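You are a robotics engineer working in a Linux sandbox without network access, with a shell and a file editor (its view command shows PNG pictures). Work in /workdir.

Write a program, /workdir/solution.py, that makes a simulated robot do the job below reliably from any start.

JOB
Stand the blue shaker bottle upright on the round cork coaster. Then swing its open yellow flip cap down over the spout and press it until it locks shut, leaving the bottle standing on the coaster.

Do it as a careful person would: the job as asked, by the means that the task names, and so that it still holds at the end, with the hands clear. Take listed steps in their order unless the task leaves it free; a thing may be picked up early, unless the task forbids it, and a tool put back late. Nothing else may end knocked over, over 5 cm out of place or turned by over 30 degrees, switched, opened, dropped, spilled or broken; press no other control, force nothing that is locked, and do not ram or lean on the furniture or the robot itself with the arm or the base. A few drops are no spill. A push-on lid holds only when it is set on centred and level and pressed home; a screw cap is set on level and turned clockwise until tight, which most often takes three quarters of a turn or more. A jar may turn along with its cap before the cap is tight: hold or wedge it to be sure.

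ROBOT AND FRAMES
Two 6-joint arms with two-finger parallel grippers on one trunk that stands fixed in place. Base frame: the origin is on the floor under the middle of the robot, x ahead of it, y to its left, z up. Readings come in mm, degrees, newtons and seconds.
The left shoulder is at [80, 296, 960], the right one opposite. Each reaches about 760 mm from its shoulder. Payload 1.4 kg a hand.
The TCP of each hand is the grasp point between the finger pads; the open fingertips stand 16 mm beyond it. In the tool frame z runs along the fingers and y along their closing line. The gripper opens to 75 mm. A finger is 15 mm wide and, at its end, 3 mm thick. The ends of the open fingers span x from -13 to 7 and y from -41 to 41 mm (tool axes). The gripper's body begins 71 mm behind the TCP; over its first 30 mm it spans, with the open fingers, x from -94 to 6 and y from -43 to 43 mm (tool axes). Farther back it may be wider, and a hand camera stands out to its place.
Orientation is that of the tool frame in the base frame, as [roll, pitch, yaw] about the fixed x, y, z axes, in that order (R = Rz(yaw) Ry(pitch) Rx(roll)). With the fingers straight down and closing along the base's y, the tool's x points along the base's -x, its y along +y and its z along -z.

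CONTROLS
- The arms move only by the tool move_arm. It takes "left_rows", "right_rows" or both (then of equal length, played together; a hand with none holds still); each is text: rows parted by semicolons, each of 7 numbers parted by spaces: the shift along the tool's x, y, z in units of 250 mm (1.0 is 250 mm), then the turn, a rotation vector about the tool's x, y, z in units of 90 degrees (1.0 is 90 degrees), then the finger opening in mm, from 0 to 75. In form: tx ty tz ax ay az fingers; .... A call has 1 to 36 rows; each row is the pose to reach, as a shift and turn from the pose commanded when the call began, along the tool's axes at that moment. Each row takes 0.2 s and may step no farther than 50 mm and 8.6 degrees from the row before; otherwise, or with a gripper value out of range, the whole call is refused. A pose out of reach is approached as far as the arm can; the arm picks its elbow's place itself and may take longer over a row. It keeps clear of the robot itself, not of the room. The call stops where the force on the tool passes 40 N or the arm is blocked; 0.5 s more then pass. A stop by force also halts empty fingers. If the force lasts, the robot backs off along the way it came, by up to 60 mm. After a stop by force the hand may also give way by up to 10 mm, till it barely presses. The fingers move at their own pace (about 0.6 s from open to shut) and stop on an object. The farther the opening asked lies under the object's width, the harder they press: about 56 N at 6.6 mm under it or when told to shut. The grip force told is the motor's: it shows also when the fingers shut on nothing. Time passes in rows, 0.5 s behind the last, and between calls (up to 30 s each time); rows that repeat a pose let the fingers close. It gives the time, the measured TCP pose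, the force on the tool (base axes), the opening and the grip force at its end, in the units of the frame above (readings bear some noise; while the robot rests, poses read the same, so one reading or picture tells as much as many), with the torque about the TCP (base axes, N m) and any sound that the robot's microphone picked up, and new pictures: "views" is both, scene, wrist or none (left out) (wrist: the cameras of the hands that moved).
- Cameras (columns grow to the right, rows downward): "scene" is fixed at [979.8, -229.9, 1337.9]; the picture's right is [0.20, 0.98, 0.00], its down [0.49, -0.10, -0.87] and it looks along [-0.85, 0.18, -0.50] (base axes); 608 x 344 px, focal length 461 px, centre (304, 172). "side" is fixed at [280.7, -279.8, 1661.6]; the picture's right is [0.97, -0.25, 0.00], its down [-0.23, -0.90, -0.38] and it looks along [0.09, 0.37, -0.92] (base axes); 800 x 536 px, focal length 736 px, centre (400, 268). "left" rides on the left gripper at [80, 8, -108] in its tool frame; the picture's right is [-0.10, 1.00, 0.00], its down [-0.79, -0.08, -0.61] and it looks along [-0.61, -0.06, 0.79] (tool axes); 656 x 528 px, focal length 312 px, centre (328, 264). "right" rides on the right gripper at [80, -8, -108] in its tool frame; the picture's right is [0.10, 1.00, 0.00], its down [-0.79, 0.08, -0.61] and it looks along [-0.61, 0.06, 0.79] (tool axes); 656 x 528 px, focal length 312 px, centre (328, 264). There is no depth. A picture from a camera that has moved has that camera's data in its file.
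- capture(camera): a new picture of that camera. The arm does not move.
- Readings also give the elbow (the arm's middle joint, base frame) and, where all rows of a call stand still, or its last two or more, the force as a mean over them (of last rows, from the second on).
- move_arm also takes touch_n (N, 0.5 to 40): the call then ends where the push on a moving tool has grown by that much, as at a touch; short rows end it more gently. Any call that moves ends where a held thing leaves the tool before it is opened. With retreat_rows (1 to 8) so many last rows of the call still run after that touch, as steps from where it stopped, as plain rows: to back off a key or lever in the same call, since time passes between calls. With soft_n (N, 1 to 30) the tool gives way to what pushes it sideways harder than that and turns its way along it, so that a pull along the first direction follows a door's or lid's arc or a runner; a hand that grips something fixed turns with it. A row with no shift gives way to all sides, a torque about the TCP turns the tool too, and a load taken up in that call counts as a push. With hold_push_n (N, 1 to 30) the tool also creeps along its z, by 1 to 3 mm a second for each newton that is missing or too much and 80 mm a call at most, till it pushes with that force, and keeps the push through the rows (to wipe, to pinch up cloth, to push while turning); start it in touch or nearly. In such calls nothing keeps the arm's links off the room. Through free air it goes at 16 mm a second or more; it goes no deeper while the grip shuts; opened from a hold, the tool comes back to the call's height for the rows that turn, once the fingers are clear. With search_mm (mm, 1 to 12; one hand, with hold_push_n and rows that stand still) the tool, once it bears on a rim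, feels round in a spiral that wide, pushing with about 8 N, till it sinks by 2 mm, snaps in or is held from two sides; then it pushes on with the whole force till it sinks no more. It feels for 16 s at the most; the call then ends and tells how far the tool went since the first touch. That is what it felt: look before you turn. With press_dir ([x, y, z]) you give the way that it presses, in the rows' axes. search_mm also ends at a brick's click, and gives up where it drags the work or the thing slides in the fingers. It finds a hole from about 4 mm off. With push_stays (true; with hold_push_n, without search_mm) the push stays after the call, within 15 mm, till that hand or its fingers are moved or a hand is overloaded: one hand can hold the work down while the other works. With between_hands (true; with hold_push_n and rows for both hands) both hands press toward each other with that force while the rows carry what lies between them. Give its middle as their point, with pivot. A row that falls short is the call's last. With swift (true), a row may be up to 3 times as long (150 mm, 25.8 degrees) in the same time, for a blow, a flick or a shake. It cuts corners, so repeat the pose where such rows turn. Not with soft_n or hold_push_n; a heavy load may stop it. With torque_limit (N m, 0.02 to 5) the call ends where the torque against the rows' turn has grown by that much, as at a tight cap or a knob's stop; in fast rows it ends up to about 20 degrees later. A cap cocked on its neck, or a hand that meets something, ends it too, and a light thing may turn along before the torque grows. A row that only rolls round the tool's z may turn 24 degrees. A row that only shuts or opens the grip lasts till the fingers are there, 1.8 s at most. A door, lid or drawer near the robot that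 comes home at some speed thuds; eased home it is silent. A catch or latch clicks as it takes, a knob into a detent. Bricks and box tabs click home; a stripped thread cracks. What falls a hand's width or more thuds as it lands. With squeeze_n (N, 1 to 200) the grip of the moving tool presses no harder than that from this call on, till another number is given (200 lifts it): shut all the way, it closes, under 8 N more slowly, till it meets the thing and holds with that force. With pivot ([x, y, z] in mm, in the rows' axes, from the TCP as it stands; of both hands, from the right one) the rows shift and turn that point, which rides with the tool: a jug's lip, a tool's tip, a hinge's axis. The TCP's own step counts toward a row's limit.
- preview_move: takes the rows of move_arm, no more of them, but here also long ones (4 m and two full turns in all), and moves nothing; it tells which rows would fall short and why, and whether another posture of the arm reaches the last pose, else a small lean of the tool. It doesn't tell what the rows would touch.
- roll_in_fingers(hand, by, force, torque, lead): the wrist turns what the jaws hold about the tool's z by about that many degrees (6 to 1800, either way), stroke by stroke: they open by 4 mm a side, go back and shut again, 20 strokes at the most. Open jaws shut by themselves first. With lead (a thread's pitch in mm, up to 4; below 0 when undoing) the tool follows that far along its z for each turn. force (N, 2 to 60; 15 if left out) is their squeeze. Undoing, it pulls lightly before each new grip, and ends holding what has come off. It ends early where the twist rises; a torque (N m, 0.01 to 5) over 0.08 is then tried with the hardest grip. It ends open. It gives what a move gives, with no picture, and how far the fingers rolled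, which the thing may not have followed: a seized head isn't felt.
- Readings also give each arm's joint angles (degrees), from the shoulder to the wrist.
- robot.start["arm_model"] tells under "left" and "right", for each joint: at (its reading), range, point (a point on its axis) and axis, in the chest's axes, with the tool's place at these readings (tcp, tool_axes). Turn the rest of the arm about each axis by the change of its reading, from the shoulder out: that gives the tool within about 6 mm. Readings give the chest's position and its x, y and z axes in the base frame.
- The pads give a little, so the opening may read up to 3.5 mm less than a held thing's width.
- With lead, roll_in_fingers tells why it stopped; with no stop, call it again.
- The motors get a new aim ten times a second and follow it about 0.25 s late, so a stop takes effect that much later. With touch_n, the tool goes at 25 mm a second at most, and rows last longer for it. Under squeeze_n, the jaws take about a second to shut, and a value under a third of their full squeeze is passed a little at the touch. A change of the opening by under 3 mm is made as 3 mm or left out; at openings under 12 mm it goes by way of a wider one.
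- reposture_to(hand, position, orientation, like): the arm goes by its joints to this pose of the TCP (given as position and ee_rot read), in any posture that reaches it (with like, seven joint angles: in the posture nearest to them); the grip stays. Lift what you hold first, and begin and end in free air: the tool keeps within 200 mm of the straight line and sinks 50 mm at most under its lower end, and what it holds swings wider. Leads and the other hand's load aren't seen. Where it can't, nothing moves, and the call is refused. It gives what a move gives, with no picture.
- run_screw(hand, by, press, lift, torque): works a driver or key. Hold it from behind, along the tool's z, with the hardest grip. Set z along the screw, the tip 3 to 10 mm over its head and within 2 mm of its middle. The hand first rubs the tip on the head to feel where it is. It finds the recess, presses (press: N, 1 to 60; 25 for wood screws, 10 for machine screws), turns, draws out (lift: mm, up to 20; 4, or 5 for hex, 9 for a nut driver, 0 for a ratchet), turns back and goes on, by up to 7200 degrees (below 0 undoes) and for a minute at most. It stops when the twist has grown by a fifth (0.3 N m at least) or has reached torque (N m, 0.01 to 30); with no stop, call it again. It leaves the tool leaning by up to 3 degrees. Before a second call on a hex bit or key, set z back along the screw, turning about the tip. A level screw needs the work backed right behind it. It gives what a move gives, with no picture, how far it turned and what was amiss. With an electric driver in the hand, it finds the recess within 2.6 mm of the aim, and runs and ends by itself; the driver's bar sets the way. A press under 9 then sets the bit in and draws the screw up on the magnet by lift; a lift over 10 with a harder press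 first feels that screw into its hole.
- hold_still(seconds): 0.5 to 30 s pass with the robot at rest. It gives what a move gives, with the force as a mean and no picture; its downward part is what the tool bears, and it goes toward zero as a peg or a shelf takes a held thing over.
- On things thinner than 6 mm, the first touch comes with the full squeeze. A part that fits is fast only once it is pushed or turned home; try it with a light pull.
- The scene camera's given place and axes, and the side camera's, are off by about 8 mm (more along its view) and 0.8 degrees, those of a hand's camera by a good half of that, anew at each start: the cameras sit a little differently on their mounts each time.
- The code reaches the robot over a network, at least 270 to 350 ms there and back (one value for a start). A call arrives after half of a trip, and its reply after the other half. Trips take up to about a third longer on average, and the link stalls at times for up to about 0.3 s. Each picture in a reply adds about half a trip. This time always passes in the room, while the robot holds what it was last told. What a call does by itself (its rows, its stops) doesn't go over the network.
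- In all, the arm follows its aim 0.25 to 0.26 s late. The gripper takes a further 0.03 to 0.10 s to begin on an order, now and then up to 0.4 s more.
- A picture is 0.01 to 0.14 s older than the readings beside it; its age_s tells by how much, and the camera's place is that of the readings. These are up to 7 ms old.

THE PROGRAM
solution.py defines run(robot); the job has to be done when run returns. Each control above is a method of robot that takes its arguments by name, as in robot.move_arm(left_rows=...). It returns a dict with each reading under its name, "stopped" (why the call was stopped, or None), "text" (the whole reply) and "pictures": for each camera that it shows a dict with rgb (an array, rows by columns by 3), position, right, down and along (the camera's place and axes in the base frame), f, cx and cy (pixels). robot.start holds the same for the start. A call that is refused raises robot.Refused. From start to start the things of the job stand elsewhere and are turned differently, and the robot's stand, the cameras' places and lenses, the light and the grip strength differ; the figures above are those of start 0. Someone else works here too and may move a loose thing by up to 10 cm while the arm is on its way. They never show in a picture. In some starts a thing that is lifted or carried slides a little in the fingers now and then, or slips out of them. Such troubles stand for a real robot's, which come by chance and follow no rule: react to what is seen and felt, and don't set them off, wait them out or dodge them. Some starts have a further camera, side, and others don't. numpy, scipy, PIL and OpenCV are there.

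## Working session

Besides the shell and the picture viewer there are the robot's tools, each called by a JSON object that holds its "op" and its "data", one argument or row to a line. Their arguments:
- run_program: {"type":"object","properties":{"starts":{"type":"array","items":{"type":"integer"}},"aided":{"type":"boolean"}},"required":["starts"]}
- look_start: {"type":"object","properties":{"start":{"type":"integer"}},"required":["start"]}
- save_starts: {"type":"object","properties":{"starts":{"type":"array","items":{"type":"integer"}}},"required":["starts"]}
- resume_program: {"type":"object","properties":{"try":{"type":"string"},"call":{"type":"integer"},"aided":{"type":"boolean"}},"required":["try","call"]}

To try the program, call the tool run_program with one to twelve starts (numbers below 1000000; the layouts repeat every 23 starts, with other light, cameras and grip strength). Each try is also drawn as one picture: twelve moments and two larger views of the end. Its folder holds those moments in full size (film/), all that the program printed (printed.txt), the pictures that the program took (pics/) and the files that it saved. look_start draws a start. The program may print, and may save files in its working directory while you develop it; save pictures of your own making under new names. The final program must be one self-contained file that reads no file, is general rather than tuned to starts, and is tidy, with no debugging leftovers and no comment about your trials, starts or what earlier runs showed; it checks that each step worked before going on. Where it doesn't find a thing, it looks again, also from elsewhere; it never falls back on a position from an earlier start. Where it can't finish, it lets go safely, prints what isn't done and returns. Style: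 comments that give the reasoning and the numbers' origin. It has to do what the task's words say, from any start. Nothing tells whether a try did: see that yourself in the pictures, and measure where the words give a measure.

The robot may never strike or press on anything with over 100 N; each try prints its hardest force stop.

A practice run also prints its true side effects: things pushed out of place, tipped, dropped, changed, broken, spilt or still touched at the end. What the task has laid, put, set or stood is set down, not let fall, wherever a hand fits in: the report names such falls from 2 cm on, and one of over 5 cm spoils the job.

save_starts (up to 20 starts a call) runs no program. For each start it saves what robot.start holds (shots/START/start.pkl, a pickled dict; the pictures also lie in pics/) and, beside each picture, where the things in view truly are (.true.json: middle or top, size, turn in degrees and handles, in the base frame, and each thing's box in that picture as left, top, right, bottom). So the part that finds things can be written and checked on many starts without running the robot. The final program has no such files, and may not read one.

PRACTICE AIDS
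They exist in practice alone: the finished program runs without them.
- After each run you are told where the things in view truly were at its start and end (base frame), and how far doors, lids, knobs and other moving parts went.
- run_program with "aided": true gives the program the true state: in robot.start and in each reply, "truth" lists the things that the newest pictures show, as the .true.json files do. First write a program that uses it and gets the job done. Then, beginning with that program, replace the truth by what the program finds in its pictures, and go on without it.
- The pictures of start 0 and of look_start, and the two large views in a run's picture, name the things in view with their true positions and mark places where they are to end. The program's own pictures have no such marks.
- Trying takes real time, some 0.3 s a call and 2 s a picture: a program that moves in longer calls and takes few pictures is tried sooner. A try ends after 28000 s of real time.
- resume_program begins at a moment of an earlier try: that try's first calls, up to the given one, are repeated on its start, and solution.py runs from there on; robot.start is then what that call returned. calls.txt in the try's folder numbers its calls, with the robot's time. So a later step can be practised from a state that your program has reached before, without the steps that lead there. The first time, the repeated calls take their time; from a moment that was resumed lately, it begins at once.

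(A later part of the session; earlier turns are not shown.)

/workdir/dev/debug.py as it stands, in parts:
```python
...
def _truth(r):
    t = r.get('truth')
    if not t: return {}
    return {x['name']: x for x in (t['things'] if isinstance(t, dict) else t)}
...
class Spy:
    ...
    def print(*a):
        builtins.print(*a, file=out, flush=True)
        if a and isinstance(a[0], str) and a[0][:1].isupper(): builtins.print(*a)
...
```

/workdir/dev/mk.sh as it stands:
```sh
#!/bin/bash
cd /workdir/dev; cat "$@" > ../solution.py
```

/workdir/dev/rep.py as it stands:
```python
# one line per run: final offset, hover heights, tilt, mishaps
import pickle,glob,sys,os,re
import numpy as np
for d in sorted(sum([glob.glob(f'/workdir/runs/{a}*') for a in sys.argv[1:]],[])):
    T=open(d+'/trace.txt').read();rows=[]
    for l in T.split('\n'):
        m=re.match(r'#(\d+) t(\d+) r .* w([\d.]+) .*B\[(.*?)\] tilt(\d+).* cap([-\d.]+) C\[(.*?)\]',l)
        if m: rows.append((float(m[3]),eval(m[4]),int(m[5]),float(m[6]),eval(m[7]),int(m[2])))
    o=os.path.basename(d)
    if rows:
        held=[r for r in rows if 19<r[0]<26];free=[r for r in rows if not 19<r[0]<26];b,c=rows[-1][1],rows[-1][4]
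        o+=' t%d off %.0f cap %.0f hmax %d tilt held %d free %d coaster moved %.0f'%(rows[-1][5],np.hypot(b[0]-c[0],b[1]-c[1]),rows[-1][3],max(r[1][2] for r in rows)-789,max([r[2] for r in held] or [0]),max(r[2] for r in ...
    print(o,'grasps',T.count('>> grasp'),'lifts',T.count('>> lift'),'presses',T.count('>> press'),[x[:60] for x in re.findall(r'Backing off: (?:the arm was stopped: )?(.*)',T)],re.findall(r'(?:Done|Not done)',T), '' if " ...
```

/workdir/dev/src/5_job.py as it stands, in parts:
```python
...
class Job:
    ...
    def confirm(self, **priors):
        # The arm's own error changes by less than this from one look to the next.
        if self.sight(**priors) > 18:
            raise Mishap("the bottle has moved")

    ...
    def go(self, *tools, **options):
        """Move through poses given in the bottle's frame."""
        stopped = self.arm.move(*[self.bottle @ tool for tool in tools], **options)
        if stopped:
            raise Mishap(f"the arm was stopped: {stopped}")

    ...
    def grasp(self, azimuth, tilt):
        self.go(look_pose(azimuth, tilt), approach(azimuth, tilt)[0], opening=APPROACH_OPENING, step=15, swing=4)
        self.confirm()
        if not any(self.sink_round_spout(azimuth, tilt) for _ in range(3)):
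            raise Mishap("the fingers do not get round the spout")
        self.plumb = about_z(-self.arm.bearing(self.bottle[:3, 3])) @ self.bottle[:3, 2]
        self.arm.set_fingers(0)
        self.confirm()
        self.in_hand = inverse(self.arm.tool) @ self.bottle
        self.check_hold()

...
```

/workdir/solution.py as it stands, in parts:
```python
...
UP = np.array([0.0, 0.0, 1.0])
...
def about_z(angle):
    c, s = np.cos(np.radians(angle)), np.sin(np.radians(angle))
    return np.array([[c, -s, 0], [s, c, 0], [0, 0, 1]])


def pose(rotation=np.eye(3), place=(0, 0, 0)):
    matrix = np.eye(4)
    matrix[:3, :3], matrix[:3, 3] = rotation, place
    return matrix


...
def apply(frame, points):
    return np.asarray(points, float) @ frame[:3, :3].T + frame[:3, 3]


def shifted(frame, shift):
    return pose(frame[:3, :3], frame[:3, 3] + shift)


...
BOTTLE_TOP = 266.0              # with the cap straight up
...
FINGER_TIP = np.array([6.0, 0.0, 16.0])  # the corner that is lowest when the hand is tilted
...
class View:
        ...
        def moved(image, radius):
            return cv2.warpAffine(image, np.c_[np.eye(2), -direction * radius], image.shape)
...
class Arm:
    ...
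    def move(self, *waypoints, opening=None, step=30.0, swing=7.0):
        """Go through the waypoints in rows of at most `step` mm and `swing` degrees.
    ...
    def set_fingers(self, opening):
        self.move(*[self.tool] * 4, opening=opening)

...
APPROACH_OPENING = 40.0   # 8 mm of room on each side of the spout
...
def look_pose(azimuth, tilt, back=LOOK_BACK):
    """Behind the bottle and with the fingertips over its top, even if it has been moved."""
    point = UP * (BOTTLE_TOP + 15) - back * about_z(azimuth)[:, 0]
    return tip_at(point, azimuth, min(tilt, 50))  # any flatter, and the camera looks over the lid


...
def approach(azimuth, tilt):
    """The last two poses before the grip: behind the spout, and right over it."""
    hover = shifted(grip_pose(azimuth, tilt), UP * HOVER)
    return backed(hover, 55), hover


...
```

{"op": "run_program", "data": {
  "starts": [1000,1001,1002,1003,1004,1005,1006,1007,1008,1009,1010,1011]
}}

```text
start 1000: the program ran to its end; ended at 174 s after 94 calls; force stops 0; side effects: none; picture: runs/019_start1000/film.png
truly, at the start (base frame, mm): shaker bottle middle [594.0, -209.0, 789.0], turned -16.0 degrees; coaster middle [482.0, 6.0, 708.0], turned 149.0 degrees; flip cap middle [607.0, -164.0, 930.0], turned to 120.0 degrees (shut 0.0, open 140.0); shaker lid middle [594.0, -209.0, 881.0], turned -16.0 degrees; carry loop middle [606.0, -165.0, 907.0], turned to 80.0 degrees (shut 0.0, open 95.0); pothos in a red pot middle [547.0, 389.0, 884.0], turned -45.0 degrees; first walnut drawer middle [175.0, 223.0, 622.0], slid to 0.0 (shut 0.0, open 270.0); plant saucer middle [555.0, 400.0, 714.0], turned -45.0 degrees; second walnut drawer middle [610.0, -213.0, 622.0], slid to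 0.0 (shut 0.0, open 270.0); dark cloth middle [394.0, 602.0, 721.0], its own corners [[365.0, 601.0, 706.0], [369.0, 525.0, 721.0], [510.0, 566.0, 706.0], [407.0, 672.0, 706.0]], 37% lying open
truly, at the end (base frame, mm): shaker bottle middle [484.0, 10.0, 795.0], turned 45.0 degrees; coaster middle [481.0, 7.0, 708.0], turned 149.0 degrees; flip cap middle [492.0, 3.0, 913.0], turned to -0.0 degrees (shut 0.0, open 140.0); carry loop middle [451.0, 42.0, 912.0], turned to 80.7 degrees (shut 0.0, open 95.0); shaker lid middle [484.0, 10.0, 887.0], turned 45.0 degrees; pothos in a red pot middle [547.0, 389.0, 884.0], turned -45.0 degrees; dark cloth middle [394.0, 602.0, 721.0], its own corners [[365.0, 601.0, 706.0], [369.0, 525.0, 721.0], [510.0, 566.0, 706.0], [407.0, 672.0, 706.0]], 37% lying open; plant saucer middle [555.0, 400.0, 714.0], turned -45.0 degrees
truly, parts that move: flip cap turns from 0 (shut) to 140 (open) degrees: 120 at the start, -0 to 120.7 on the way, -0 at the end; carry loop turns from 0 (shut) to 95 (open) degrees: 80 at the start, 80 to 80.7 on the way, 80.7 at the end; first walnut drawer slides from 0 (shut) to 270 (open) mm: 0 at the start, 0 to 0 on the way, 0 at the end; second walnut drawer slides from 0 (shut) to 270 (open) mm: 0 at the start, 0 to 0 on the way, 0 at the end
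Done: the bottle stands on the coaster and its cap is locked.

start 1001: the program ran to its end; ended at 235 s after 123 calls; force stops 0; side effects: none; picture: runs/019_start1001/film.png
truly, at the start (base frame, mm): shaker bottle middle [564.0, -15.0, 789.0], turned 29.0 degrees; coaster middle [330.0, 159.0, 708.0], turned -136.0 degrees; flip cap middle [541.0, 27.0, 930.0], turned to 120.0 degrees (shut 0.0, open 140.0); carry loop middle [541.0, 25.0, 907.0], turned to 80.0 degrees (shut 0.0, open 95.0); pothos in a red pot middle [476.0, 460.0, 884.0], turned -45.0 degrees; shaker lid middle [564.0, -15.0, 881.0], turned 29.0 degrees; plant saucer middle [484.0, 470.0, 714.0], turned -45.0 degrees; second walnut drawer middle [540.0, -142.0, 622.0], slid to 0.0 (shut 0.0, open 270.0); mug middle [735.0, 71.0, 752.0], turned -85.0 degrees
truly, at the end (base frame, mm): shaker bottle middle [331.0, 168.0, 795.0], turned 73.0 degrees; coaster middle [330.0, 160.0, 708.0], turned -137.0 degrees; flip cap middle [342.0, 164.0, 913.0], turned to -0.0 degrees (shut 0.0, open 140.0); carry loop middle [288.0, 181.0, 912.0], turned to 81.2 degrees (shut 0.0, open 95.0); shaker lid middle [331.0, 168.0, 887.0], turned 73.0 degrees; pothos in a red pot middle [476.0, 460.0, 884.0], turned -45.0 degrees; plant saucer middle [484.0, 470.0, 714.0], turned -45.0 degrees
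truly, parts that move: flip cap turns from 0 (shut) to 140 (open) degrees: 120 at the start, -0 to 121.5 on the way, -0 at the end; carry loop turns from 0 (shut) to 95 (open) degrees: 80 at the start, 80 to 81.2 on the way, 81.2 at the end; second walnut drawer slides from 0 (shut) to 270 (open) mm: 0 at the start, 0 to 0 on the way, 0 at the end; first walnut drawer slides from 0 (shut) to 270 (open) mm: 0 at the start, 0 to 0 on the way, 0 at the end
Done: the bottle stands on the coaster and its cap is locked.

start 1002: the program ran to its end; ended at 204 s after 113 calls; force stops 0; side effects: none; picture: runs/019_start1002/film.png
truly, at the start (base frame, mm): shaker bottle middle [631.0, -111.0, 789.0], turned -92.0 degrees; coaster middle [460.0, -88.0, 708.0], turned -154.0 degrees; flip cap middle [679.0, -112.0, 930.0], turned to 120.0 degrees (shut 0.0, open 140.0); first walnut drawer middle [210.0, 258.0, 622.0], slid to 0.0 (shut 0.0, open 270.0); shaker lid middle [631.0, -111.0, 881.0], turned -92.0 degrees; pothos in a red pot middle [582.0, 425.0, 884.0], turned -45.0 degrees; carry loop middle [677.0, -112.0, 907.0], turned to 80.0 degrees (shut 0.0, open 95.0); plant saucer middle [590.0, 435.0, 714.0], turned -45.0 degrees; second walnut drawer middle [646.0, -177.0, 622.0], slid to 0.0 (shut 0.0, open 270.0); dark cloth middle [429.0, 637.0, 721.0], its own corners [[401.0, 637.0, 706.0], [405.0, 561.0, 721.0], [545.0, 602.0, 706.0], [442.0, 707.0, 706.0]], 37% lying open
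truly, at the end (base frame, mm): shaker bottle middle [466.0, -81.0, 795.0], turned -148.0 degrees; coaster middle [461.0, -88.0, 708.0], turned -154.0 degrees; flip cap middle [460.0, -72.0, 913.0], turned to -0.0 degrees (shut 0.0, open 140.0); carry loop middle [490.0, -120.0, 912.0], turned to 80.9 degrees (shut 0.0, open 95.0); shaker lid middle [466.0, -81.0, 887.0], turned -148.0 degrees; first walnut drawer middle [210.0, 258.0, 622.0], slid to 0.0 (shut 0.0, open 270.0); pothos in a red pot middle [582.0, 425.0, 884.0], turned -45.0 degrees
truly, parts that move: flip cap turns from 0 (shut) to 140 (open) degrees: 120 at the start, -0 to 121.1 on the way, -0 at the end; first walnut drawer slides from 0 (shut) to 270 (open) mm: 0 at the start, 0 to 0 on the way, 0 at the end; carry loop turns from 0 (shut) to 95 (open) degrees: 80 at the start, 80 to 80.9 on the way, 80.9 at the end; second walnut drawer slides from 0 (shut) to 270 (open) mm: 0 at the start, 0 to 0 on the way, 0 at the end
Done: the bottle stands on the coaster and its cap is locked.

start 1003: the program ran to its end; ended at 204 s after 115 calls; force stops 0; side effects: none; picture: runs/019_start1003/film.png
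truly, at the start (base frame, mm): shaker bottle middle [713.0, -72.0, 789.0], turned -154.0 degrees; coaster middle [507.0, 35.0, 708.0], turned -108.0 degrees; flip cap middle [734.0, -115.0, 930.0], turned to 120.0 degrees (shut 0.0, open 140.0); first walnut drawer middle [175.0, 293.0, 622.0], slid to 0.0 (shut 0.0, open 270.0); pothos in a red pot middle [547.0, 460.0, 884.0], turned -45.0 degrees; plant saucer middle [555.0, 470.0, 714.0], turned -45.0 degrees; second walnut drawer middle [610.0, -142.0, 622.0], slid to 0.0 (shut 0.0, open 270.0); carry loop middle [733.0, -113.0, 907.0], turned to 80.0 degrees (shut 0.0, open 95.0); shaker lid middle [713.0, -72.0, 881.0], turned -154.0 degrees; dark cloth middle [394.0, 672.0, 721.0], its own corners [[365.0, 672.0, 706.0], [369.0, 596.0, 721.0], [510.0, 637.0, 706.0], [407.0, 742.0, 706.0]], 37% lying open
truly, at the end (base frame, mm): shaker bottle middle [515.0, 33.0, 795.0], turned -163.0 degrees; coaster middle [507.0, 34.0, 708.0], turned -108.0 degrees; flip cap middle [511.0, 43.0, 913.0], turned to -0.0 degrees (shut 0.0, open 140.0); carry loop middle [528.0, -11.0, 912.0], turned to 81.0 degrees (shut 0.0, open 95.0); shaker lid middle [515.0, 33.0, 887.0], turned -163.0 degrees; pothos in a red pot middle [547.0, 460.0, 884.0], turned -45.0 degrees
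truly, parts that move: flip cap turns from 0 (shut) to 140 (open) degrees: 120 at the start, -0 to 121.2 on the way, -0 at the end; first walnut drawer slides from 0 (shut) to 270 (open) mm: 0 at the start, 0 to 0 on the way, 0 at the end; second walnut drawer slides from 0 (shut) to 270 (open) mm: 0 at the start, 0 to 0 on the way, 0 at the end; carry loop turns from 0 (shut) to 95 (open) degrees: 80 at the start, 80 to 81 on the way, 81 at the end; spray bottle trigger turns from 0 (shut) to 20 (open) degrees: -0 at the start, -0 to -0 on the way, -0 at the end
Done: the bottle stands on the coaster and its cap is locked.

start 1004: the program ran to its end; ended at 183 s after 94 calls; force stops 0; side effects: none; picture: runs/019_start1004/film.png
truly, at the start (base frame, mm): shaker bottle middle [608.0, -153.0, 789.0], turned 91.0 degrees; coaster middle [407.0, 88.0, 708.0], turned -103.0 degrees; flip cap middle [561.0, -154.0, 930.0], turned to 120.0 degrees (shut 0.0, open 140.0); carry loop middle [563.0, -154.0, 907.0], turned to 80.0 degrees (shut 0.0, open 95.0); shaker lid middle [608.0, -153.0, 881.0], turned 91.0 degrees; pothos in a red pot middle [547.0, 389.0, 884.0], turned -45.0 degrees; first walnut drawer middle [175.0, 223.0, 622.0], slid to 0.0 (shut 0.0, open 270.0); plant saucer middle [555.0, 400.0, 714.0], turned -45.0 degrees; second walnut drawer middle [610.0, -213.0, 622.0], slid to 0.0 (shut 0.0, open 270.0); dark cloth middle [394.0, 602.0, 721.0], its own corners [[365.0, 601.0, 706.0], [369.0, 525.0, 721.0], [510.0, 566.0, 706.0], [407.0, 672.0, 706.0]], 37% lying open
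truly, at the end (base frame, mm): shaker bottle middle [410.0, 90.0, 795.0], turned 90.0 degrees; coaster middle [407.0, 88.0, 708.0], turned -103.0 degrees; flip cap middle [421.0, 90.0, 913.0], turned to -0.0 degrees (shut 0.0, open 140.0); carry loop middle [364.0, 90.0, 912.0], turned to 80.8 degrees (shut 0.0, open 95.0); shaker lid middle [410.0, 90.0, 887.0], turned 90.0 degrees; pothos in a red pot middle [547.0, 389.0, 884.0], turned -45.0 degrees; dark cloth middle [394.0, 602.0, 721.0], its own corners [[365.0, 601.0, 706.0], [369.0, 525.0, 721.0], [510.0, 566.0, 706.0], [407.0, 672.0, 706.0]], 37% lying open; plant saucer middle [555.0, 400.0, 714.0], turned -45.0 degrees
truly, parts that move: flip cap turns from 0 (shut) to 140 (open) degrees: 120 at the start, -0 to 121.2 on the way, -0 at the end; carry loop turns from 0 (shut) to 95 (open) degrees: 80 at the start, 80 to 80.8 on the way, 80.8 at the end; first walnut drawer slides from 0 (shut) to 270 (open) mm: 0 at the start, 0 to 0 on the way, 0 at the end; second walnut drawer slides from 0 (shut) to 270 (open) mm: 0 at the start, 0 to 0 on the way, 0 at the end
Done: the bottle stands on the coaster and its cap is locked.

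start 1005: the program ran to its end; ended at 167 s after 88 calls; force stops 0; side effects: none; picture: runs/019_start1005/film.png
truly, at the start (base frame, mm): shaker bottle middle [639.0, -78.0, 789.0], turned -15.0 degrees; coaster middle [412.0, -45.0, 708.0], turned -138.0 degrees; flip cap middle [651.0, -33.0, 930.0], turned to 120.0 degrees (shut 0.0, open 140.0); pothos in a red pot middle [512.0, 425.0, 884.0], turned -45.0 degrees; plant saucer middle [520.0, 435.0, 714.0], turned -45.0 degrees; shaker lid middle [639.0, -78.0, 881.0], turned -15.0 degrees; second walnut drawer middle [575.0, -177.0, 622.0], slid to 0.0 (shut 0.0, open 270.0); carry loop middle [651.0, -35.0, 907.0], turned to 80.0 degrees (shut 0.0, open 95.0); dark cloth middle [358.0, 637.0, 721.0], its own corners [[330.0, 637.0, 706.0], [334.0, 561.0, 721.0], [474.0, 602.0, 706.0], [372.0, 707.0, 706.0]], 37% lying open
truly, at the end (base frame, mm): shaker bottle middle [414.0, -38.0, 795.0], turned 30.0 degrees; coaster middle [412.0, -45.0, 708.0], turned -138.0 degrees; flip cap middle [419.0, -48.0, 913.0], turned to -0.0 degrees (shut 0.0, open 140.0); carry loop middle [391.0, 1.0, 912.0], turned to 80.6 degrees (shut 0.0, open 95.0); shaker lid middle [414.0, -38.0, 887.0], turned 30.0 degrees; pothos in a red pot middle [512.0, 425.0, 884.0], turned -45.0 degrees; plant saucer middle [520.0, 435.0, 714.0], turned -45.0 degrees; dark cloth middle [358.0, 637.0, 721.0], its own corners [[330.0, 637.0, 706.0], [334.0, 561.0, 721.0], [474.0, 602.0, 706.0], [372.0, 707.0, 706.0]], 37% lying open
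truly, parts that move: flip cap turns from 0 (shut) to 140 (open) degrees: 120 at the start, -0 to 120.7 on the way, -0 at the end; second walnut drawer slides from 0 (shut) to 270 (open) mm: 0 at the start, 0 to 0 on the way, 0 at the end; carry loop turns from 0 (shut) to 95 (open) degrees: 80 at the start, 80 to 80.6 on the way, 80.6 at the end; first walnut drawer slides from 0 (shut) to 270 (open) mm: 0 at the start, 0 to 0 on the way, 0 at the end
Done: the bottle stands on the coaster and its cap is locked.

start 1006: the program ran to its end; ended at 181 s after 90 calls; force stops 0; side effects: none; picture: runs/019_start1006/film.png
truly, at the start (base frame, mm): shaker bottle middle [493.0, -149.0, 789.0], turned 161.0 degrees; coaster middle [363.0, 84.0, 708.0], turned -52.0 degrees; flip cap middle [477.0, -194.0, 930.0], turned to 120.0 degrees (shut 0.0, open 140.0); carry loop middle [478.0, -192.0, 907.0], turned to 80.0 degrees (shut 0.0, open 95.0); shaker lid middle [493.0, -149.0, 881.0], turned 161.0 degrees; pothos in a red pot middle [512.0, 425.0, 884.0], turned -45.0 degrees; plant saucer middle [520.0, 435.0, 714.0], turned -45.0 degrees; second walnut drawer middle [575.0, -177.0, 622.0], slid to 0.0 (shut 0.0, open 270.0); dark cloth middle [358.0, 637.0, 721.0], its own corners [[330.0, 637.0, 706.0], [334.0, 561.0, 721.0], [474.0, 602.0, 706.0], [372.0, 707.0, 706.0]], 37% lying open
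truly, at the end (base frame, mm): shaker bottle middle [363.0, 89.0, 795.0], turned -162.0 degrees; coaster middle [363.0, 84.0, 708.0], turned -52.0 degrees; flip cap middle [360.0, 99.0, 913.0], turned to -0.0 degrees (shut 0.0, open 140.0); carry loop middle [377.0, 45.0, 912.0], turned to 80.6 degrees (shut 0.0, open 95.0); shaker lid middle [363.0, 89.0, 887.0], turned -162.0 degrees; pothos in a red pot middle [512.0, 425.0, 884.0], turned -45.0 degrees; plant saucer middle [520.0, 435.0, 714.0], turned -45.0 degrees; dark cloth middle [358.0, 637.0, 721.0], its own corners [[330.0, 637.0, 706.0], [334.0, 561.0, 721.0], [474.0, 602.0, 706.0], [372.0, 707.0, 706.0]], 37% lying open
truly, parts that move: flip cap turns from 0 (shut) to 140 (open) degrees: 120 at the start, -0 to 120.7 on the way, -0 at the end; carry loop turns from 0 (shut) to 95 (open) degrees: 80 at the start, 80 to 80.6 on the way, 80.6 at the end; second walnut drawer slides from 0 (shut) to 270 (open) mm: 0 at the start, 0 to 0 on the way, 0 at the end; first walnut drawer slides from 0 (shut) to 270 (open) mm: 0 at the start, 0 to 0 on the way, 0 at the end
Done: the bottle stands on the coaster and its cap is locked.

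start 1007: the program ran to its end; ended at 202 s after 99 calls; force stops 0; side effects: none; picture: runs/019_start1007/film.png
truly, at the start (base frame, mm): shaker bottle middle [564.0, -34.0, 789.0], turned -74.0 degrees; coaster middle [474.0, 66.0, 708.0], turned 55.0 degrees; flip cap middle [610.0, -21.0, 930.0], turned to 120.0 degrees (shut 0.0, open 140.0); pothos in a red pot middle [512.0, 425.0, 884.0], turned -45.0 degrees; plant saucer middle [520.0, 435.0, 714.0], turned -45.0 degrees; shaker lid middle [564.0, -34.0, 881.0], turned -74.0 degrees; second walnut drawer middle [575.0, -177.0, 622.0], slid to 0.0 (shut 0.0, open 270.0); carry loop middle [608.0, -22.0, 907.0], turned to 80.0 degrees (shut 0.0, open 95.0); dark cloth middle [358.0, 637.0, 721.0], its own corners [[330.0, 637.0, 706.0], [334.0, 561.0, 721.0], [474.0, 602.0, 706.0], [372.0, 707.0, 706.0]], 37% lying open
truly, at the end (base frame, mm): shaker bottle middle [477.0, 70.0, 795.0], turned -148.0 degrees; coaster middle [475.0, 65.0, 708.0], turned 55.0 degrees; flip cap middle [471.0, 80.0, 913.0], turned to -0.0 degrees (shut 0.0, open 140.0); carry loop middle [501.0, 32.0, 912.0], turned to 80.8 degrees (shut 0.0, open 95.0); shaker lid middle [477.0, 70.0, 887.0], turned -148.0 degrees; pothos in a red pot middle [512.0, 425.0, 884.0], turned -45.0 degrees; first walnut drawer middle [139.0, 258.0, 622.0], slid to 0.0 (shut 0.0, open 270.0); plant saucer middle [520.0, 435.0, 714.0], turned -45.0 degrees; dark cloth middle [358.0, 637.0, 721.0], its own corners [[330.0, 637.0, 706.0], [334.0, 561.0, 721.0], [474.0, 602.0, 706.0], [372.0, 707.0, 706.0]], 37% lying open
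truly, parts that move: flip cap turns from 0 (shut) to 140 (open) degrees: 120 at the start, -0 to 120.7 on the way, -0 at the end; second walnut drawer slides from 0 (shut) to 270 (open) mm: 0 at the start, 0 to 0 on the way, 0 at the end; carry loop turns from 0 (shut) to 95 (open) degrees: 80 at the start, 80 to 80.8 on the way, 80.8 at the end; first walnut drawer slides from 0 (shut) to 270 (open) mm: 0 at the start, 0 to 0 on the way, 0 at the end
Done: the bottle stands on the coaster and its cap is locked.

start 1008: the program ran to its end; ended at 193 s after 94 calls; force stops 0; side effects: none; picture: runs/019_start1008/film.png
truly, at the start (base frame, mm): shaker bottle middle [649.0, -71.0, 789.0], turned -154.0 degrees; coaster middle [403.0, -38.0, 708.0], turned -64.0 degrees; flip cap middle [670.0, -113.0, 930.0], turned to 120.0 degrees (shut 0.0, open 140.0); pothos in a red pot middle [512.0, 425.0, 884.0], turned -45.0 degrees; plant saucer middle [520.0, 435.0, 714.0], turned -45.0 degrees; carry loop middle [669.0, -112.0, 907.0], turned to 80.0 degrees (shut 0.0, open 95.0); second walnut drawer middle [575.0, -177.0, 622.0], slid to 0.0 (shut 0.0, open 270.0); shaker lid middle [649.0, -71.0, 881.0], turned -154.0 degrees; dark cloth middle [358.0, 637.0, 721.0], its own corners [[330.0, 637.0, 706.0], [334.0, 561.0, 721.0], [474.0, 602.0, 706.0], [372.0, 707.0, 706.0]], 37% lying open
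truly, at the end (base frame, mm): shaker bottle middle [406.0, -33.0, 795.0], turned -147.0 degrees; coaster middle [404.0, -38.0, 708.0], turned -64.0 degrees; flip cap middle [400.0, -24.0, 913.0], turned to -0.0 degrees (shut 0.0, open 140.0); carry loop middle [431.0, -71.0, 912.0], turned to 80.7 degrees (shut 0.0, open 95.0); shaker lid middle [406.0, -33.0, 887.0], turned -147.0 degrees; pothos in a red pot middle [512.0, 425.0, 884.0], turned -45.0 degrees; plant saucer middle [520.0, 435.0, 714.0], turned -45.0 degrees; dark cloth middle [358.0, 637.0, 721.0], its own corners [[330.0, 637.0, 706.0], [334.0, 561.0, 721.0], [474.0, 602.0, 706.0], [372.0, 707.0, 706.0]], 37% lying open
truly, parts that move: flip cap turns from 0 (shut) to 140 (open) degrees: 120 at the start, -0 to 120.8 on the way, -0 at the end; carry loop turns from 0 (shut) to 95 (open) degrees: 80 at the start, 80 to 80.7 on the way, 80.7 at the end; second walnut drawer slides from 0 (shut) to 270 (open) mm: 0 at the start, 0 to 0 on the way, 0 at the end; first walnut drawer slides from 0 (shut) to 270 (open) mm: 0 at the start, 0 to 0 on the way, 0 at the end
Done: the bottle stands on the coaster and its cap is locked.

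start 1009: the program ran to its end; ended at 192 s after 95 calls; force stops 0; side effects: none; picture: runs/019_start1009/film.png
truly, at the start (base frame, mm): shaker bottle middle [701.0, -218.0, 789.0], turned -94.0 degrees; coaster middle [361.0, -54.0, 708.0], turned 8.0 degrees; flip cap middle [748.0, -222.0, 930.0], turned to 120.0 degrees (shut 0.0, open 140.0); pothos in a red pot middle [547.0, 389.0, 884.0], turned -45.0 degrees; first walnut drawer middle [175.0, 223.0, 622.0], slid to 0.0 (shut 0.0, open 270.0); shaker lid middle [701.0, -218.0, 881.0], turned -94.0 degrees; plant saucer middle [555.0, 400.0, 714.0], turned -45.0 degrees; second walnut drawer middle [610.0, -213.0, 622.0], slid to 0.0 (shut 0.0, open 270.0); dark cloth middle [394.0, 602.0, 721.0], its own corners [[365.0, 601.0, 706.0], [369.0, 525.0, 721.0], [510.0, 566.0, 706.0], [407.0, 672.0, 706.0]], 37% lying open; carry loop middle [746.0, -222.0, 907.0], turned to 80.0 degrees (shut 0.0, open 95.0)
truly, at the end (base frame, mm): shaker bottle middle [366.0, -55.0, 795.0], turned -137.0 degrees; coaster middle [363.0, -54.0, 708.0], turned 8.0 degrees; flip cap middle [359.0, -47.0, 913.0], turned to -0.0 degrees (shut 0.0, open 140.0); carry loop middle [397.0, -89.0, 912.0], turned to 80.8 degrees (shut 0.0, open 95.0); shaker lid middle [366.0, -55.0, 887.0], turned -137.0 degrees; pothos in a red pot middle [547.0, 389.0, 884.0], turned -45.0 degrees; first walnut drawer middle [175.0, 223.0, 622.0], slid to 0.0 (shut 0.0, open 270.0); dark cloth middle [394.0, 602.0, 721.0], its own corners [[365.0, 601.0, 706.0], [369.0, 525.0, 721.0], [510.0, 566.0, 706.0], [407.0, 672.0, 706.0]], 37% lying open; plant saucer middle [555.0, 400.0, 714.0], turned -45.0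 degrees
truly, parts that move: flip cap turns from 0 (shut) to 140 (open) degrees: 120 at the start, -0 to 121 on the way, -0 at the end; first walnut drawer slides from 0 (shut) to 270 (open) mm: 0 at the start, 0 to 0 on the way, 0 at the end; second walnut drawer slides from 0 (shut) to 270 (open) mm: 0 at the start, 0 to 0 on the way, 0 at the end; carry loop turns from 0 (shut) to 95 (open) degrees: 80 at the start, 80 to 80.8 on the way, 80.8 at the end
Done: the bottle stands on the coaster and its cap is locked.

start 1010: the program ran to its end; ended at 230 s after 118 calls; force stops 0; side effects: none; picture: runs/019_start1010/film.png
truly, at the start (base frame, mm): shaker bottle middle [646.0, -133.0, 789.0], turned 51.0 degrees; coaster middle [366.0, 206.0, 708.0], turned 54.0 degrees; flip cap middle [609.0, -103.0, 930.0], turned to 120.0 degrees (shut 0.0, open 140.0); pothos in a red pot middle [476.0, 460.0, 884.0], turned -45.0 degrees; carry loop middle [611.0, -104.0, 907.0], turned to 80.0 degrees (shut 0.0, open 95.0); shaker lid middle [646.0, -133.0, 881.0], turned 51.0 degrees; plant saucer middle [484.0, 470.0, 714.0], turned -45.0 degrees; second walnut drawer middle [540.0, -142.0, 622.0], slid to 0.0 (shut 0.0, open 270.0); mug middle [735.0, 71.0, 752.0], turned -85.0 degrees
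truly, at the end (base frame, mm): shaker bottle middle [369.0, 206.0, 795.0], turned 71.0 degrees; coaster middle [366.0, 204.0, 708.0], turned 53.0 degrees; flip cap middle [379.0, 202.0, 913.0], turned to -0.0 degrees (shut 0.0, open 140.0); carry loop middle [326.0, 221.0, 912.0], turned to 81.1 degrees (shut 0.0, open 95.0); shaker lid middle [369.0, 206.0, 887.0], turned 71.0 degrees; pothos in a red pot middle [476.0, 460.0, 884.0], turned -45.0 degrees; plant saucer middle [484.0, 470.0, 714.0], turned -45.0 degrees
truly, parts that move: flip cap turns from 0 (shut) to 140 (open) degrees: 120 at the start, -0 to 121.3 on the way, -0 at the end; carry loop turns from 0 (shut) to 95 (open) degrees: 80 at the start, 80 to 81.1 on the way, 81.1 at the end; second walnut drawer slides from 0 (shut) to 270 (open) mm: 0 at the start, 0 to 0 on the way, 0 at the end; first walnut drawer slides from 0 (shut) to 270 (open) mm: 0 at the start, 0 to 0 on the way, 0 at the end; spray bottle trigger turns from 0 (shut) to 20 (open) degrees: -0 at the start, -0 to -0 on the way, -0 at the end
Done: the bottle stands on the coaster and its cap is locked.

start 1011: the program ran to its end; ended at 251 s after 136 calls; force stops 0; side effects: none; picture: runs/019_start1011/film.png
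truly, at the start (base frame, mm): shaker bottle middle [603.0, -98.0, 789.0], turned 14.0 degrees; coaster middle [456.0, 169.0, 708.0], turned -57.0 degrees; flip cap middle [592.0, -52.0, 930.0], turned to 120.0 degrees (shut 0.0, open 140.0); shaker lid middle [603.0, -98.0, 881.0], turned 14.0 degrees; first walnut drawer middle [175.0, 293.0, 622.0], slid to 0.0 (shut 0.0, open 270.0); pothos in a red pot middle [547.0, 460.0, 884.0], turned -45.0 degrees; carry loop middle [592.0, -54.0, 907.0], turned to 80.0 degrees (shut 0.0, open 95.0); plant saucer middle [555.0, 470.0, 714.0], turned -45.0 degrees; second walnut drawer middle [610.0, -142.0, 622.0], slid to 0.0 (shut 0.0, open 270.0); dark cloth middle [394.0, 672.0, 721.0], its own corners [[365.0, 672.0, 706.0], [369.0, 596.0, 721.0], [510.0, 637.0, 706.0], [407.0, 742.0, 706.0]], 37% lying open
truly, at the end (base frame, mm): shaker bottle middle [466.0, 170.0, 795.0], turned 71.0 degrees; coaster middle [458.0, 169.0, 708.0], turned -57.0 degrees; flip cap middle [477.0, 167.0, 913.0], turned to -0.0 degrees (shut 0.0, open 140.0); carry loop middle [423.0, 185.0, 912.0], turned to 81.4 degrees (shut 0.0, open 95.0); shaker lid middle [466.0, 170.0, 887.0], turned 71.0 degrees; pothos in a red pot middle [547.0, 460.0, 884.0], turned -45.0 degrees
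truly, parts that move: flip cap turns from 0 (shut) to 140 (open) degrees: 120 at the start, -0 to 121.5 on the way, -0 at the end; first walnut drawer slides from 0 (shut) to 270 (open) mm: 0 at the start, 0 to 0 on the way, 0 at the end; carry loop turns from 0 (shut) to 95 (open) degrees: 80 at the start, 80 to 81.4 on the way, 81.4 at the end; second walnut drawer slides from 0 (shut) to 270 (open) mm: 0 at the start, 0 to 0 on the way, 0 at the end
Done: the bottle stands on the coaster and its cap is locked.
```

```bash
cd /workdir/runs && for d in 019*; do echo $d $(grep -c ">> grasp" $d/trace.txt) $(grep -c ">> lift" $d/trace.txt) $(grep -c ">> sink" $d/trace.txt) $(grep -c ">> press" $d/trace.txt) $(grep "= look_round" $d/trace.txt | sed 's/.*off//' | tr '\n' ' '); done; grep "check_hang" 019*/trace.txt | awk '{print $1,$4,$5,$6,$7,$8,$9}' | head -40
```

```text
019_start1000 1 1 1 1 [-116. 217.8 0. ] cap 120 [-2.6 -2.5 0. ] cap 121 [-0.8 -4.8 0. ] cap -0
019_start1001 1 3 1 1 [-236.1 175.5 0. ] cap 121 [-0.5 -5.6 0. ] cap 121 [-0.4 -6. 0. ] cap 2
019_start1002 1 2 2 1 [-173.5 22.1 0. ] cap 120 [-2.4 -2.6 0. ] cap 121 [-2.2 -4.5 0. ] cap 3
019_start1003 1 2 1 1 [-206.2 105.9 0. ] cap 120 [-8. 1.7 0. ] cap 121 [-7.4 3.1 0. ] cap 0
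019_start1004 1 1 1 1 [-201.3 242.2 0. ] cap 121 [-5. 2.2 0. ] cap 121 [-2.1 -1.3 0. ] cap 1
019_start1005 1 1 1 1 [-226.3 34.5 0. ] cap 120 [-0.1 -4.1 0. ] cap 120 [-1.1 -3.9 0. ] cap 2
019_start1006 1 1 1 1 [-131.9 238.1 -0. ] cap 115 [-0.5 -2.3 0. ] cap 120 [-0.5 -2.4 0. ] cap 0
019_start1007 1 1 1 1 [-87.7 101.9 0. ] cap 118 [-1.2 -3.5 0. ] cap 120 [-1.4 -3.5 0. ] cap 2
019_start1008 1 1 1 1 [-250.2 34.4 0. ] cap 119 [-1.9 -4.4 0. ] cap 120 [-2. -3.8 0. ] cap 1
019_start1009 1 1 1 1 [-336. 165.8 0. ] cap 120 [-2.4 2.9 0. ] cap 121 [-3.1 3.2 0. ] cap -0
019_start1010 1 2 1 1 [-280.9 335.5 0. ] cap 121 [-1.3 -2.4 0. ] cap 124 [-0.3 -1.7 0. ] cap 2
019_start1011 1 3 1 1 [-149.5 269.7 0. ] cap 120 [-4.3 -2.9 0. ] cap 121 [-6.4 -2.8 0. ] cap -2
019_start1000/trace.txt: [ 2.5 -0.1 5.8] lean 3.2
019_start1000/trace.txt: [2.6 0.1 5.7] lean 4.1 
019_start1001/trace.txt: [ 1.9 -0.2 6.9] lean 0.1
019_start1001/trace.txt: [2.1 0. 7. ] lean 0.4
019_start1002/trace.txt: [0.7 0.3 8.2] lean 2.3 
019_start1002/trace.txt: [0.8 0.1 9. ] lean 1.9
019_start1003/trace.txt: [-0.6 0. 9.7] lean 4.3 
019_start1003/trace.txt: [-0.5 0.1 9.6] lean 4.1 
019_start1004/trace.txt: [ 6.8 -0.3 11.9] lean 9.5
019_start1004/trace.txt: [ 6.7 -0.6 11.7] lean 7.3
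019_start1005/trace.txt: [0.9 0. 8.1] lean 2.5 
019_start1005/trace.txt: [1. 0.1 8.1] lean 1.8 
019_start1006/trace.txt: [2. 0.4 8. ] lean 3.6
019_start1006/trace.txt: [2. 0.4 7.6] lean 1.3 
019_start1007/trace.txt: [0.9 0.2 8. ] lean 3.9
019_start1007/trace.txt: [1.1 0.1 7.8] lean 2.4 
019_start1008/trace.txt: [1.7 0.3 7.2] lean 3.2 
019_start1008/trace.txt: [1.7 0.3 7.3] lean 3.9 
019_start1009/trace.txt: [ 3. -0. 5.7] lean 3.7
019_start1009/trace.txt: [ 3.1 -0.1 5.7] lean 4.3
019_start1010/trace.txt: [ 2.9 -0.3 6.2] lean 4.2
019_start1010/trace.txt: [ 3.1 -0.5 6. ] lean
019_start1011/trace.txt: [ 1.6 -0.3 7.2] lean 2.8
019_start1011/trace.txt: [ 1.8 -0.3 7.1] lean 3.3
```

View /workdir/runs/019_start1010/film.png

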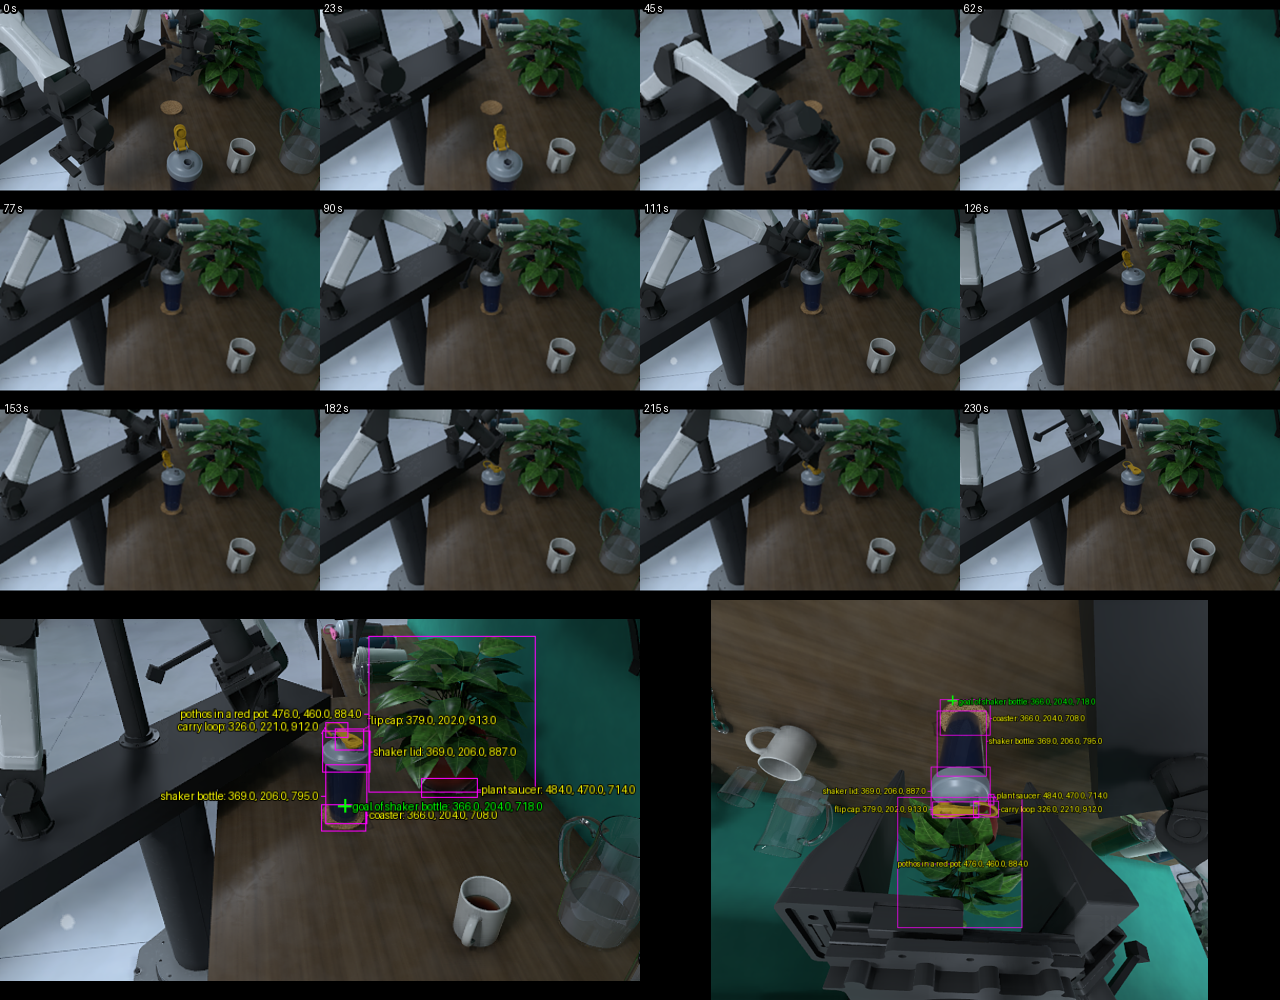

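```bash
cd /workdir/dev && python rep.py 014 015 016 | cut -c1-120; grep -h "B\[" ../runs/016*/trace.txt | head -0; for d in ../runs/014* ../runs/016*; do echo $(basename $d) $(grep -m1 -o "B\[[^]]*\]" $d/trace.txt); done
```

```text
014_start10 t262 off 7 cap -0 hmax 33 tilt held 3 free 4 coaster moved 1 grasps 2 lifts 2 presses 1 [] ['Done'] 
014_start11 t174 off 1 cap -0 hmax 28 tilt held 5 free 1 coaster moved 1 grasps 1 lifts 1 presses 1 [] ['Done'] 
014_start12 t499 off 5 cap -0 hmax 41 tilt held 4 free 2 coaster moved 2 grasps 3 lifts 7 presses 1 [] ['Done'] 
014_start13 t196 off 9 cap -0 hmax 35 tilt held 4 free 1 coaster moved 1 grasps 1 lifts 3 presses 1 [] ['Done'] 
014_start16 t168 off 7 cap -0 hmax 23 tilt held 3 free 1 coaster moved 1 grasps 1 lifts 1 presses 1 [] ['Done'] 
014_start17 t180 off 3 cap -0 hmax 24 tilt held 3 free 2 coaster moved 0 grasps 1 lifts 2 presses 1 [] ['Done'] 
014_start18 t182 off 5 cap -0 hmax 32 tilt held 3 free 2 coaster moved 1 grasps 1 lifts 1 presses 1 [] ['Done'] 
014_start19 t206 off 8 cap -0 hmax 27 tilt held 5 free 2 coaster moved 1 grasps 1 lifts 3 presses 1 [] ['Done'] 
014_start22 t209 off 7 cap -0 hmax 33 tilt held 5 free 3 coaster moved 2 grasps 1 lifts 2 presses 1 [] ['Done'] 
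014_start38 t183 off 11 cap -0 hmax 38 tilt held 9 free 2 coaster moved 0 grasps 1 lifts 1 presses 1 [] ['Done'] 
014_start9 t172 off 2 cap -0 hmax 35 tilt held 4 free 1 coaster moved 1 grasps 1 lifts 1 presses 1 [] ['Done'] 
015_start55 t172 off 6 cap -0 hmax 33 tilt held 4 free 2 coaster moved 1 grasps 1 lifts 1 presses 1 [] ['Done'] 
016_start46 t177 off 6 cap -0 hmax 26 tilt held 3 free 1 coaster moved 1 grasps 1 lifts 1 presses 1 [] ['Done'] 
016_start47 t196 off 4 cap -0 hmax 25 tilt held 5 free 1 coaster moved 3 grasps 1 lifts 3 presses 1 [] ['Done'] 
016_start48 t183 off 5 cap -0 hmax 21 tilt held 3 free 2 coaster moved 1 grasps 1 lifts 1 presses 1 [] ['Done'] 
016_start49 t189 off 8 cap -0 hmax 25 tilt held 5 free 2 coaster moved 2 grasps 1 lifts 2 presses 1 [] ['Done'] 
016_start50 t172 off 3 cap -0 hmax 31 tilt held 3 free 1 coaster moved 1 grasps 1 lifts 1 presses 1 [] ['Done'] 
016_start51 t195 off 11 cap -0 hmax 28 tilt held 3 free 2 coaster moved 2 grasps 1 lifts 1 presses 1 [] ['Done'] 
016_start52 t206 off 5 cap -0 hmax 30 tilt held 4 free 1 coaster moved 1 grasps 1 lifts 2 presses 1 [] ['Done'] 
016_start53 t177 off 7 cap -0 hmax 25 tilt held 3 free 0 coaster moved 1 grasps 1 lifts 1 presses 1 [] ['Done'] 
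016_start54 t216 off 4 cap -0 hmax 38 tilt held 3 free 2 coaster moved 2 grasps 1 lifts 2 presses 1 [] ['Done'] 
016_start56 t208 off 7 cap -0 hmax 29 tilt held 3 free 3 coaster moved 2 grasps 1 lifts 2 presses 1 [] ['Done'] 
016_start58 t194 off 3 cap -0 hmax 27 tilt held 3 free 2 coaster moved 1 grasps 1 lifts 1 presses 1 [] ['Done'] 
016_start61 t177 off 11 cap -0 hmax 35 tilt held 8 free 2 coaster moved 0 grasps 1 lifts 1 presses 1 [] ['Done'] 
014_start10 B[654, -122, 789]
014_start11 B[594, -209, 789]
014_start12 B[564, -15, 789]
014_start13 B[631, -111, 789]
014_start16 B[639, -78, 789]
014_start17 B[493, -149, 789]
014_start18 B[564, -34, 789]
014_start19 B[649, -71, 789]
014_start22 B[603, -98, 789]
014_start38 B[608, -153, 789]
014_start9 B[559, -194, 789]
016_start46 B[491, -150, 789]
016_start47 B[616, -98, 789]
016_start48 B[704, -129, 789]
016_start49 B[621, -76, 789]
016_start50 B[564, -136, 789]
016_start51 B[583, -17, 789]
016_start52 B[576, -165, 789]
016_start53 B[517, 22, 789]
016_start54 B[581, -108, 789]
016_start56 B[654, -122, 789]
016_start58 B[564, -15, 789]
016_start61 B[608, -153, 789]
```

```bash
cd /workdir/dev && python - <<'EOF'
p='src/5_job.py'
s=open(p).read()
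def rep(a,b):
    global s
    assert s.count(a)==1,(a,s.count(a))
    s=s.replace(a,b)
rep('''        self.go(look_pose(azimuth, tilt), approach(azimuth, tilt)[0], opening=APPROACH_OPENING, step=15, swing=4)
        self.confirm()
''','''        behind = approach(azimuth, tilt)[0]
        # One more look while the fingertips are still over the cap, in case the bottle was moved.
        above = shifted(behind, UP * (BOTTLE_TOP + 10 - apply(behind, FINGER_TIP)[2]))
        for tools in ([look_pose(azimuth, tilt), above], [behind]):
            self.go(*tools, opening=APPROACH_OPENING, step=15, swing=4)
            self.confirm()
''')
open(p,'w').write(s)
EOF
cat > fault.py <<'EOF'


# ---- fault injection (development only): wrong beliefs stand for things that were moved
FAULTS = {
 (654, -122): ('survey', 'bottle', [0, 100, 0], 25),
 (594, -209): ('survey', 'bottle', [-100, 0, 0], -25),
 (564, -15): ('survey', 'bottle', [70, -70, 0], 0),
 (631, -111): ('sight', 'bottle', [-70, 70, 0], 0),
 (639, -78): ('sight', 'bottle', [70, 30, 0], 20),
 (493, -149): ('sight', 'bottle', [0, -50, 0], 0),
 (564, -34): ('survey', 'coaster', [0, -100, 0], 0),
 (649, -71): ('survey', 'coaster', [90, 40, 0], 0),
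 (603, -98): ('survey', 'coaster', [-70, -70, 0], 0),
 (608, -153): ('survey', 'coaster', [30, 25, 0], 0),
 (559, -194): ('swing', 'bottle', [0, 90, 0], 0),
 (491, -150): ('drop', None, None, 0),
}
def _fault(job, when):
    if not hasattr(job, 'fault'):
        job.fault = FAULTS.get(tuple(int(v) for v in _truth(job.robot.start)['shaker bottle']['centre'][:2]))
    f = job.fault
    if not f or f[0] != when: return
    job.fault = None
    print('Fault', f)
    if f[1] == 'bottle': job.bottle = pose(about_z(f[3]) @ job.bottle[:3, :3], job.bottle[:3, 3] + f[2])
    elif f[1] == 'coaster': job.coaster = job.coaster + f[2]
    else:
        job.arm.set_fingers(40); job.arm.move(shifted(job.arm.tool, UP * 8)); job.arm.set_fingers(0)
def _hook(name, when, before):
    inner = getattr(Job, name)
    def outer(self, *a, **k):
        if before: _fault(self, when)
        r = inner(self, *a, **k)
        if not before: _fault(self, when)
        return r
    setattr(Job, name, outer)
_hook('survey', 'survey', False); _hook('grasp', 'sight', True); _hook('swing_cap', 'swing', True); _hook('carry', 'drop', False)
EOF
./mk.sh src/[1-5]*.py debug.py fault.py; python -c "import ast;ast.parse(open('/workdir/solution.py').read())"
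```

```text
(no output)
```

{"op": "run_program", "data": {
  "starts": [10],
  "aided": true
}}

```text
start 10: the program ran to its end; ended at 195 s after 99 calls; force stops 0; side effects: none; picture: runs/020_start10/film.png
truly, at the start (base frame, mm): shaker bottle middle [654.0, -122.0, 789.0], turned -6.0 degrees; coaster middle [369.0, 79.0, 708.0], turned 168.0 degrees; flip cap middle [659.0, -75.0, 930.0], turned to 120.0 degrees (shut 0.0, open 140.0); pothos in a red pot middle [547.0, 389.0, 884.0], turned -45.0 degrees; first walnut drawer middle [175.0, 223.0, 622.0], slid to 0.0 (shut 0.0, open 270.0); shaker lid middle [654.0, -122.0, 881.0], turned -6.0 degrees; plant saucer middle [555.0, 400.0, 714.0], turned -45.0 degrees; carry loop middle [659.0, -77.0, 907.0], turned to 80.0 degrees (shut 0.0, open 95.0); second walnut drawer middle [610.0, -213.0, 622.0], slid to 0.0 (shut 0.0, open 270.0); dark cloth middle [394.0, 602.0, 721.0], its own corners [[365.0, 601.0, 706.0], [369.0, 525.0, 721.0], [510.0, 566.0, 706.0], [407.0, 672.0, 706.0]], 37% lying open
truly, at the end (base frame, mm): shaker bottle middle [374.0, 78.0, 795.0], turned 59.0 degrees; coaster middle [369.0, 80.0, 708.0], turned 168.0 degrees; flip cap middle [384.0, 72.0, 913.0], turned to -0.0 degrees (shut 0.0, open 140.0); carry loop middle [335.0, 101.0, 912.0], turned to 80.8 degrees (shut 0.0, open 95.0); shaker lid middle [374.0, 77.0, 887.0], turned 59.0 degrees; pothos in a red pot middle [547.0, 389.0, 884.0], turned -45.0 degrees; first walnut drawer middle [175.0, 223.0, 622.0], slid to 0.0 (shut 0.0, open 270.0); dark cloth middle [394.0, 602.0, 721.0], its own corners [[365.0, 601.0, 706.0], [369.0, 525.0, 721.0], [510.0, 566.0, 706.0],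 [407.0, 672.0, 706.0]], 37% lying open; plant saucer middle [555.0, 400.0, 714.0], turned -45.0 degrees
truly, parts that move: flip cap turns from 0 (shut) to 140 (open) degrees: 120 at the start, -0 to 120.9 on the way, -0 at the end; first walnut drawer slides from 0 (shut) to 270 (open) mm: 0 at the start, 0 to 0 on the way, 0 at the end; carry loop turns from 0 (shut) to 95 (open) degrees: 80 at the start, 80 to 80.8 on the way, 80.8 at the end; second walnut drawer slides from 0 (shut) to 270 (open) mm: 0 at the start, 0 to 0 on the way, 0 at the end
Fault ('survey', 'bottle', [0, 100, 0], 25)
Done: the bottle stands on the coaster and its cap is locked.
```

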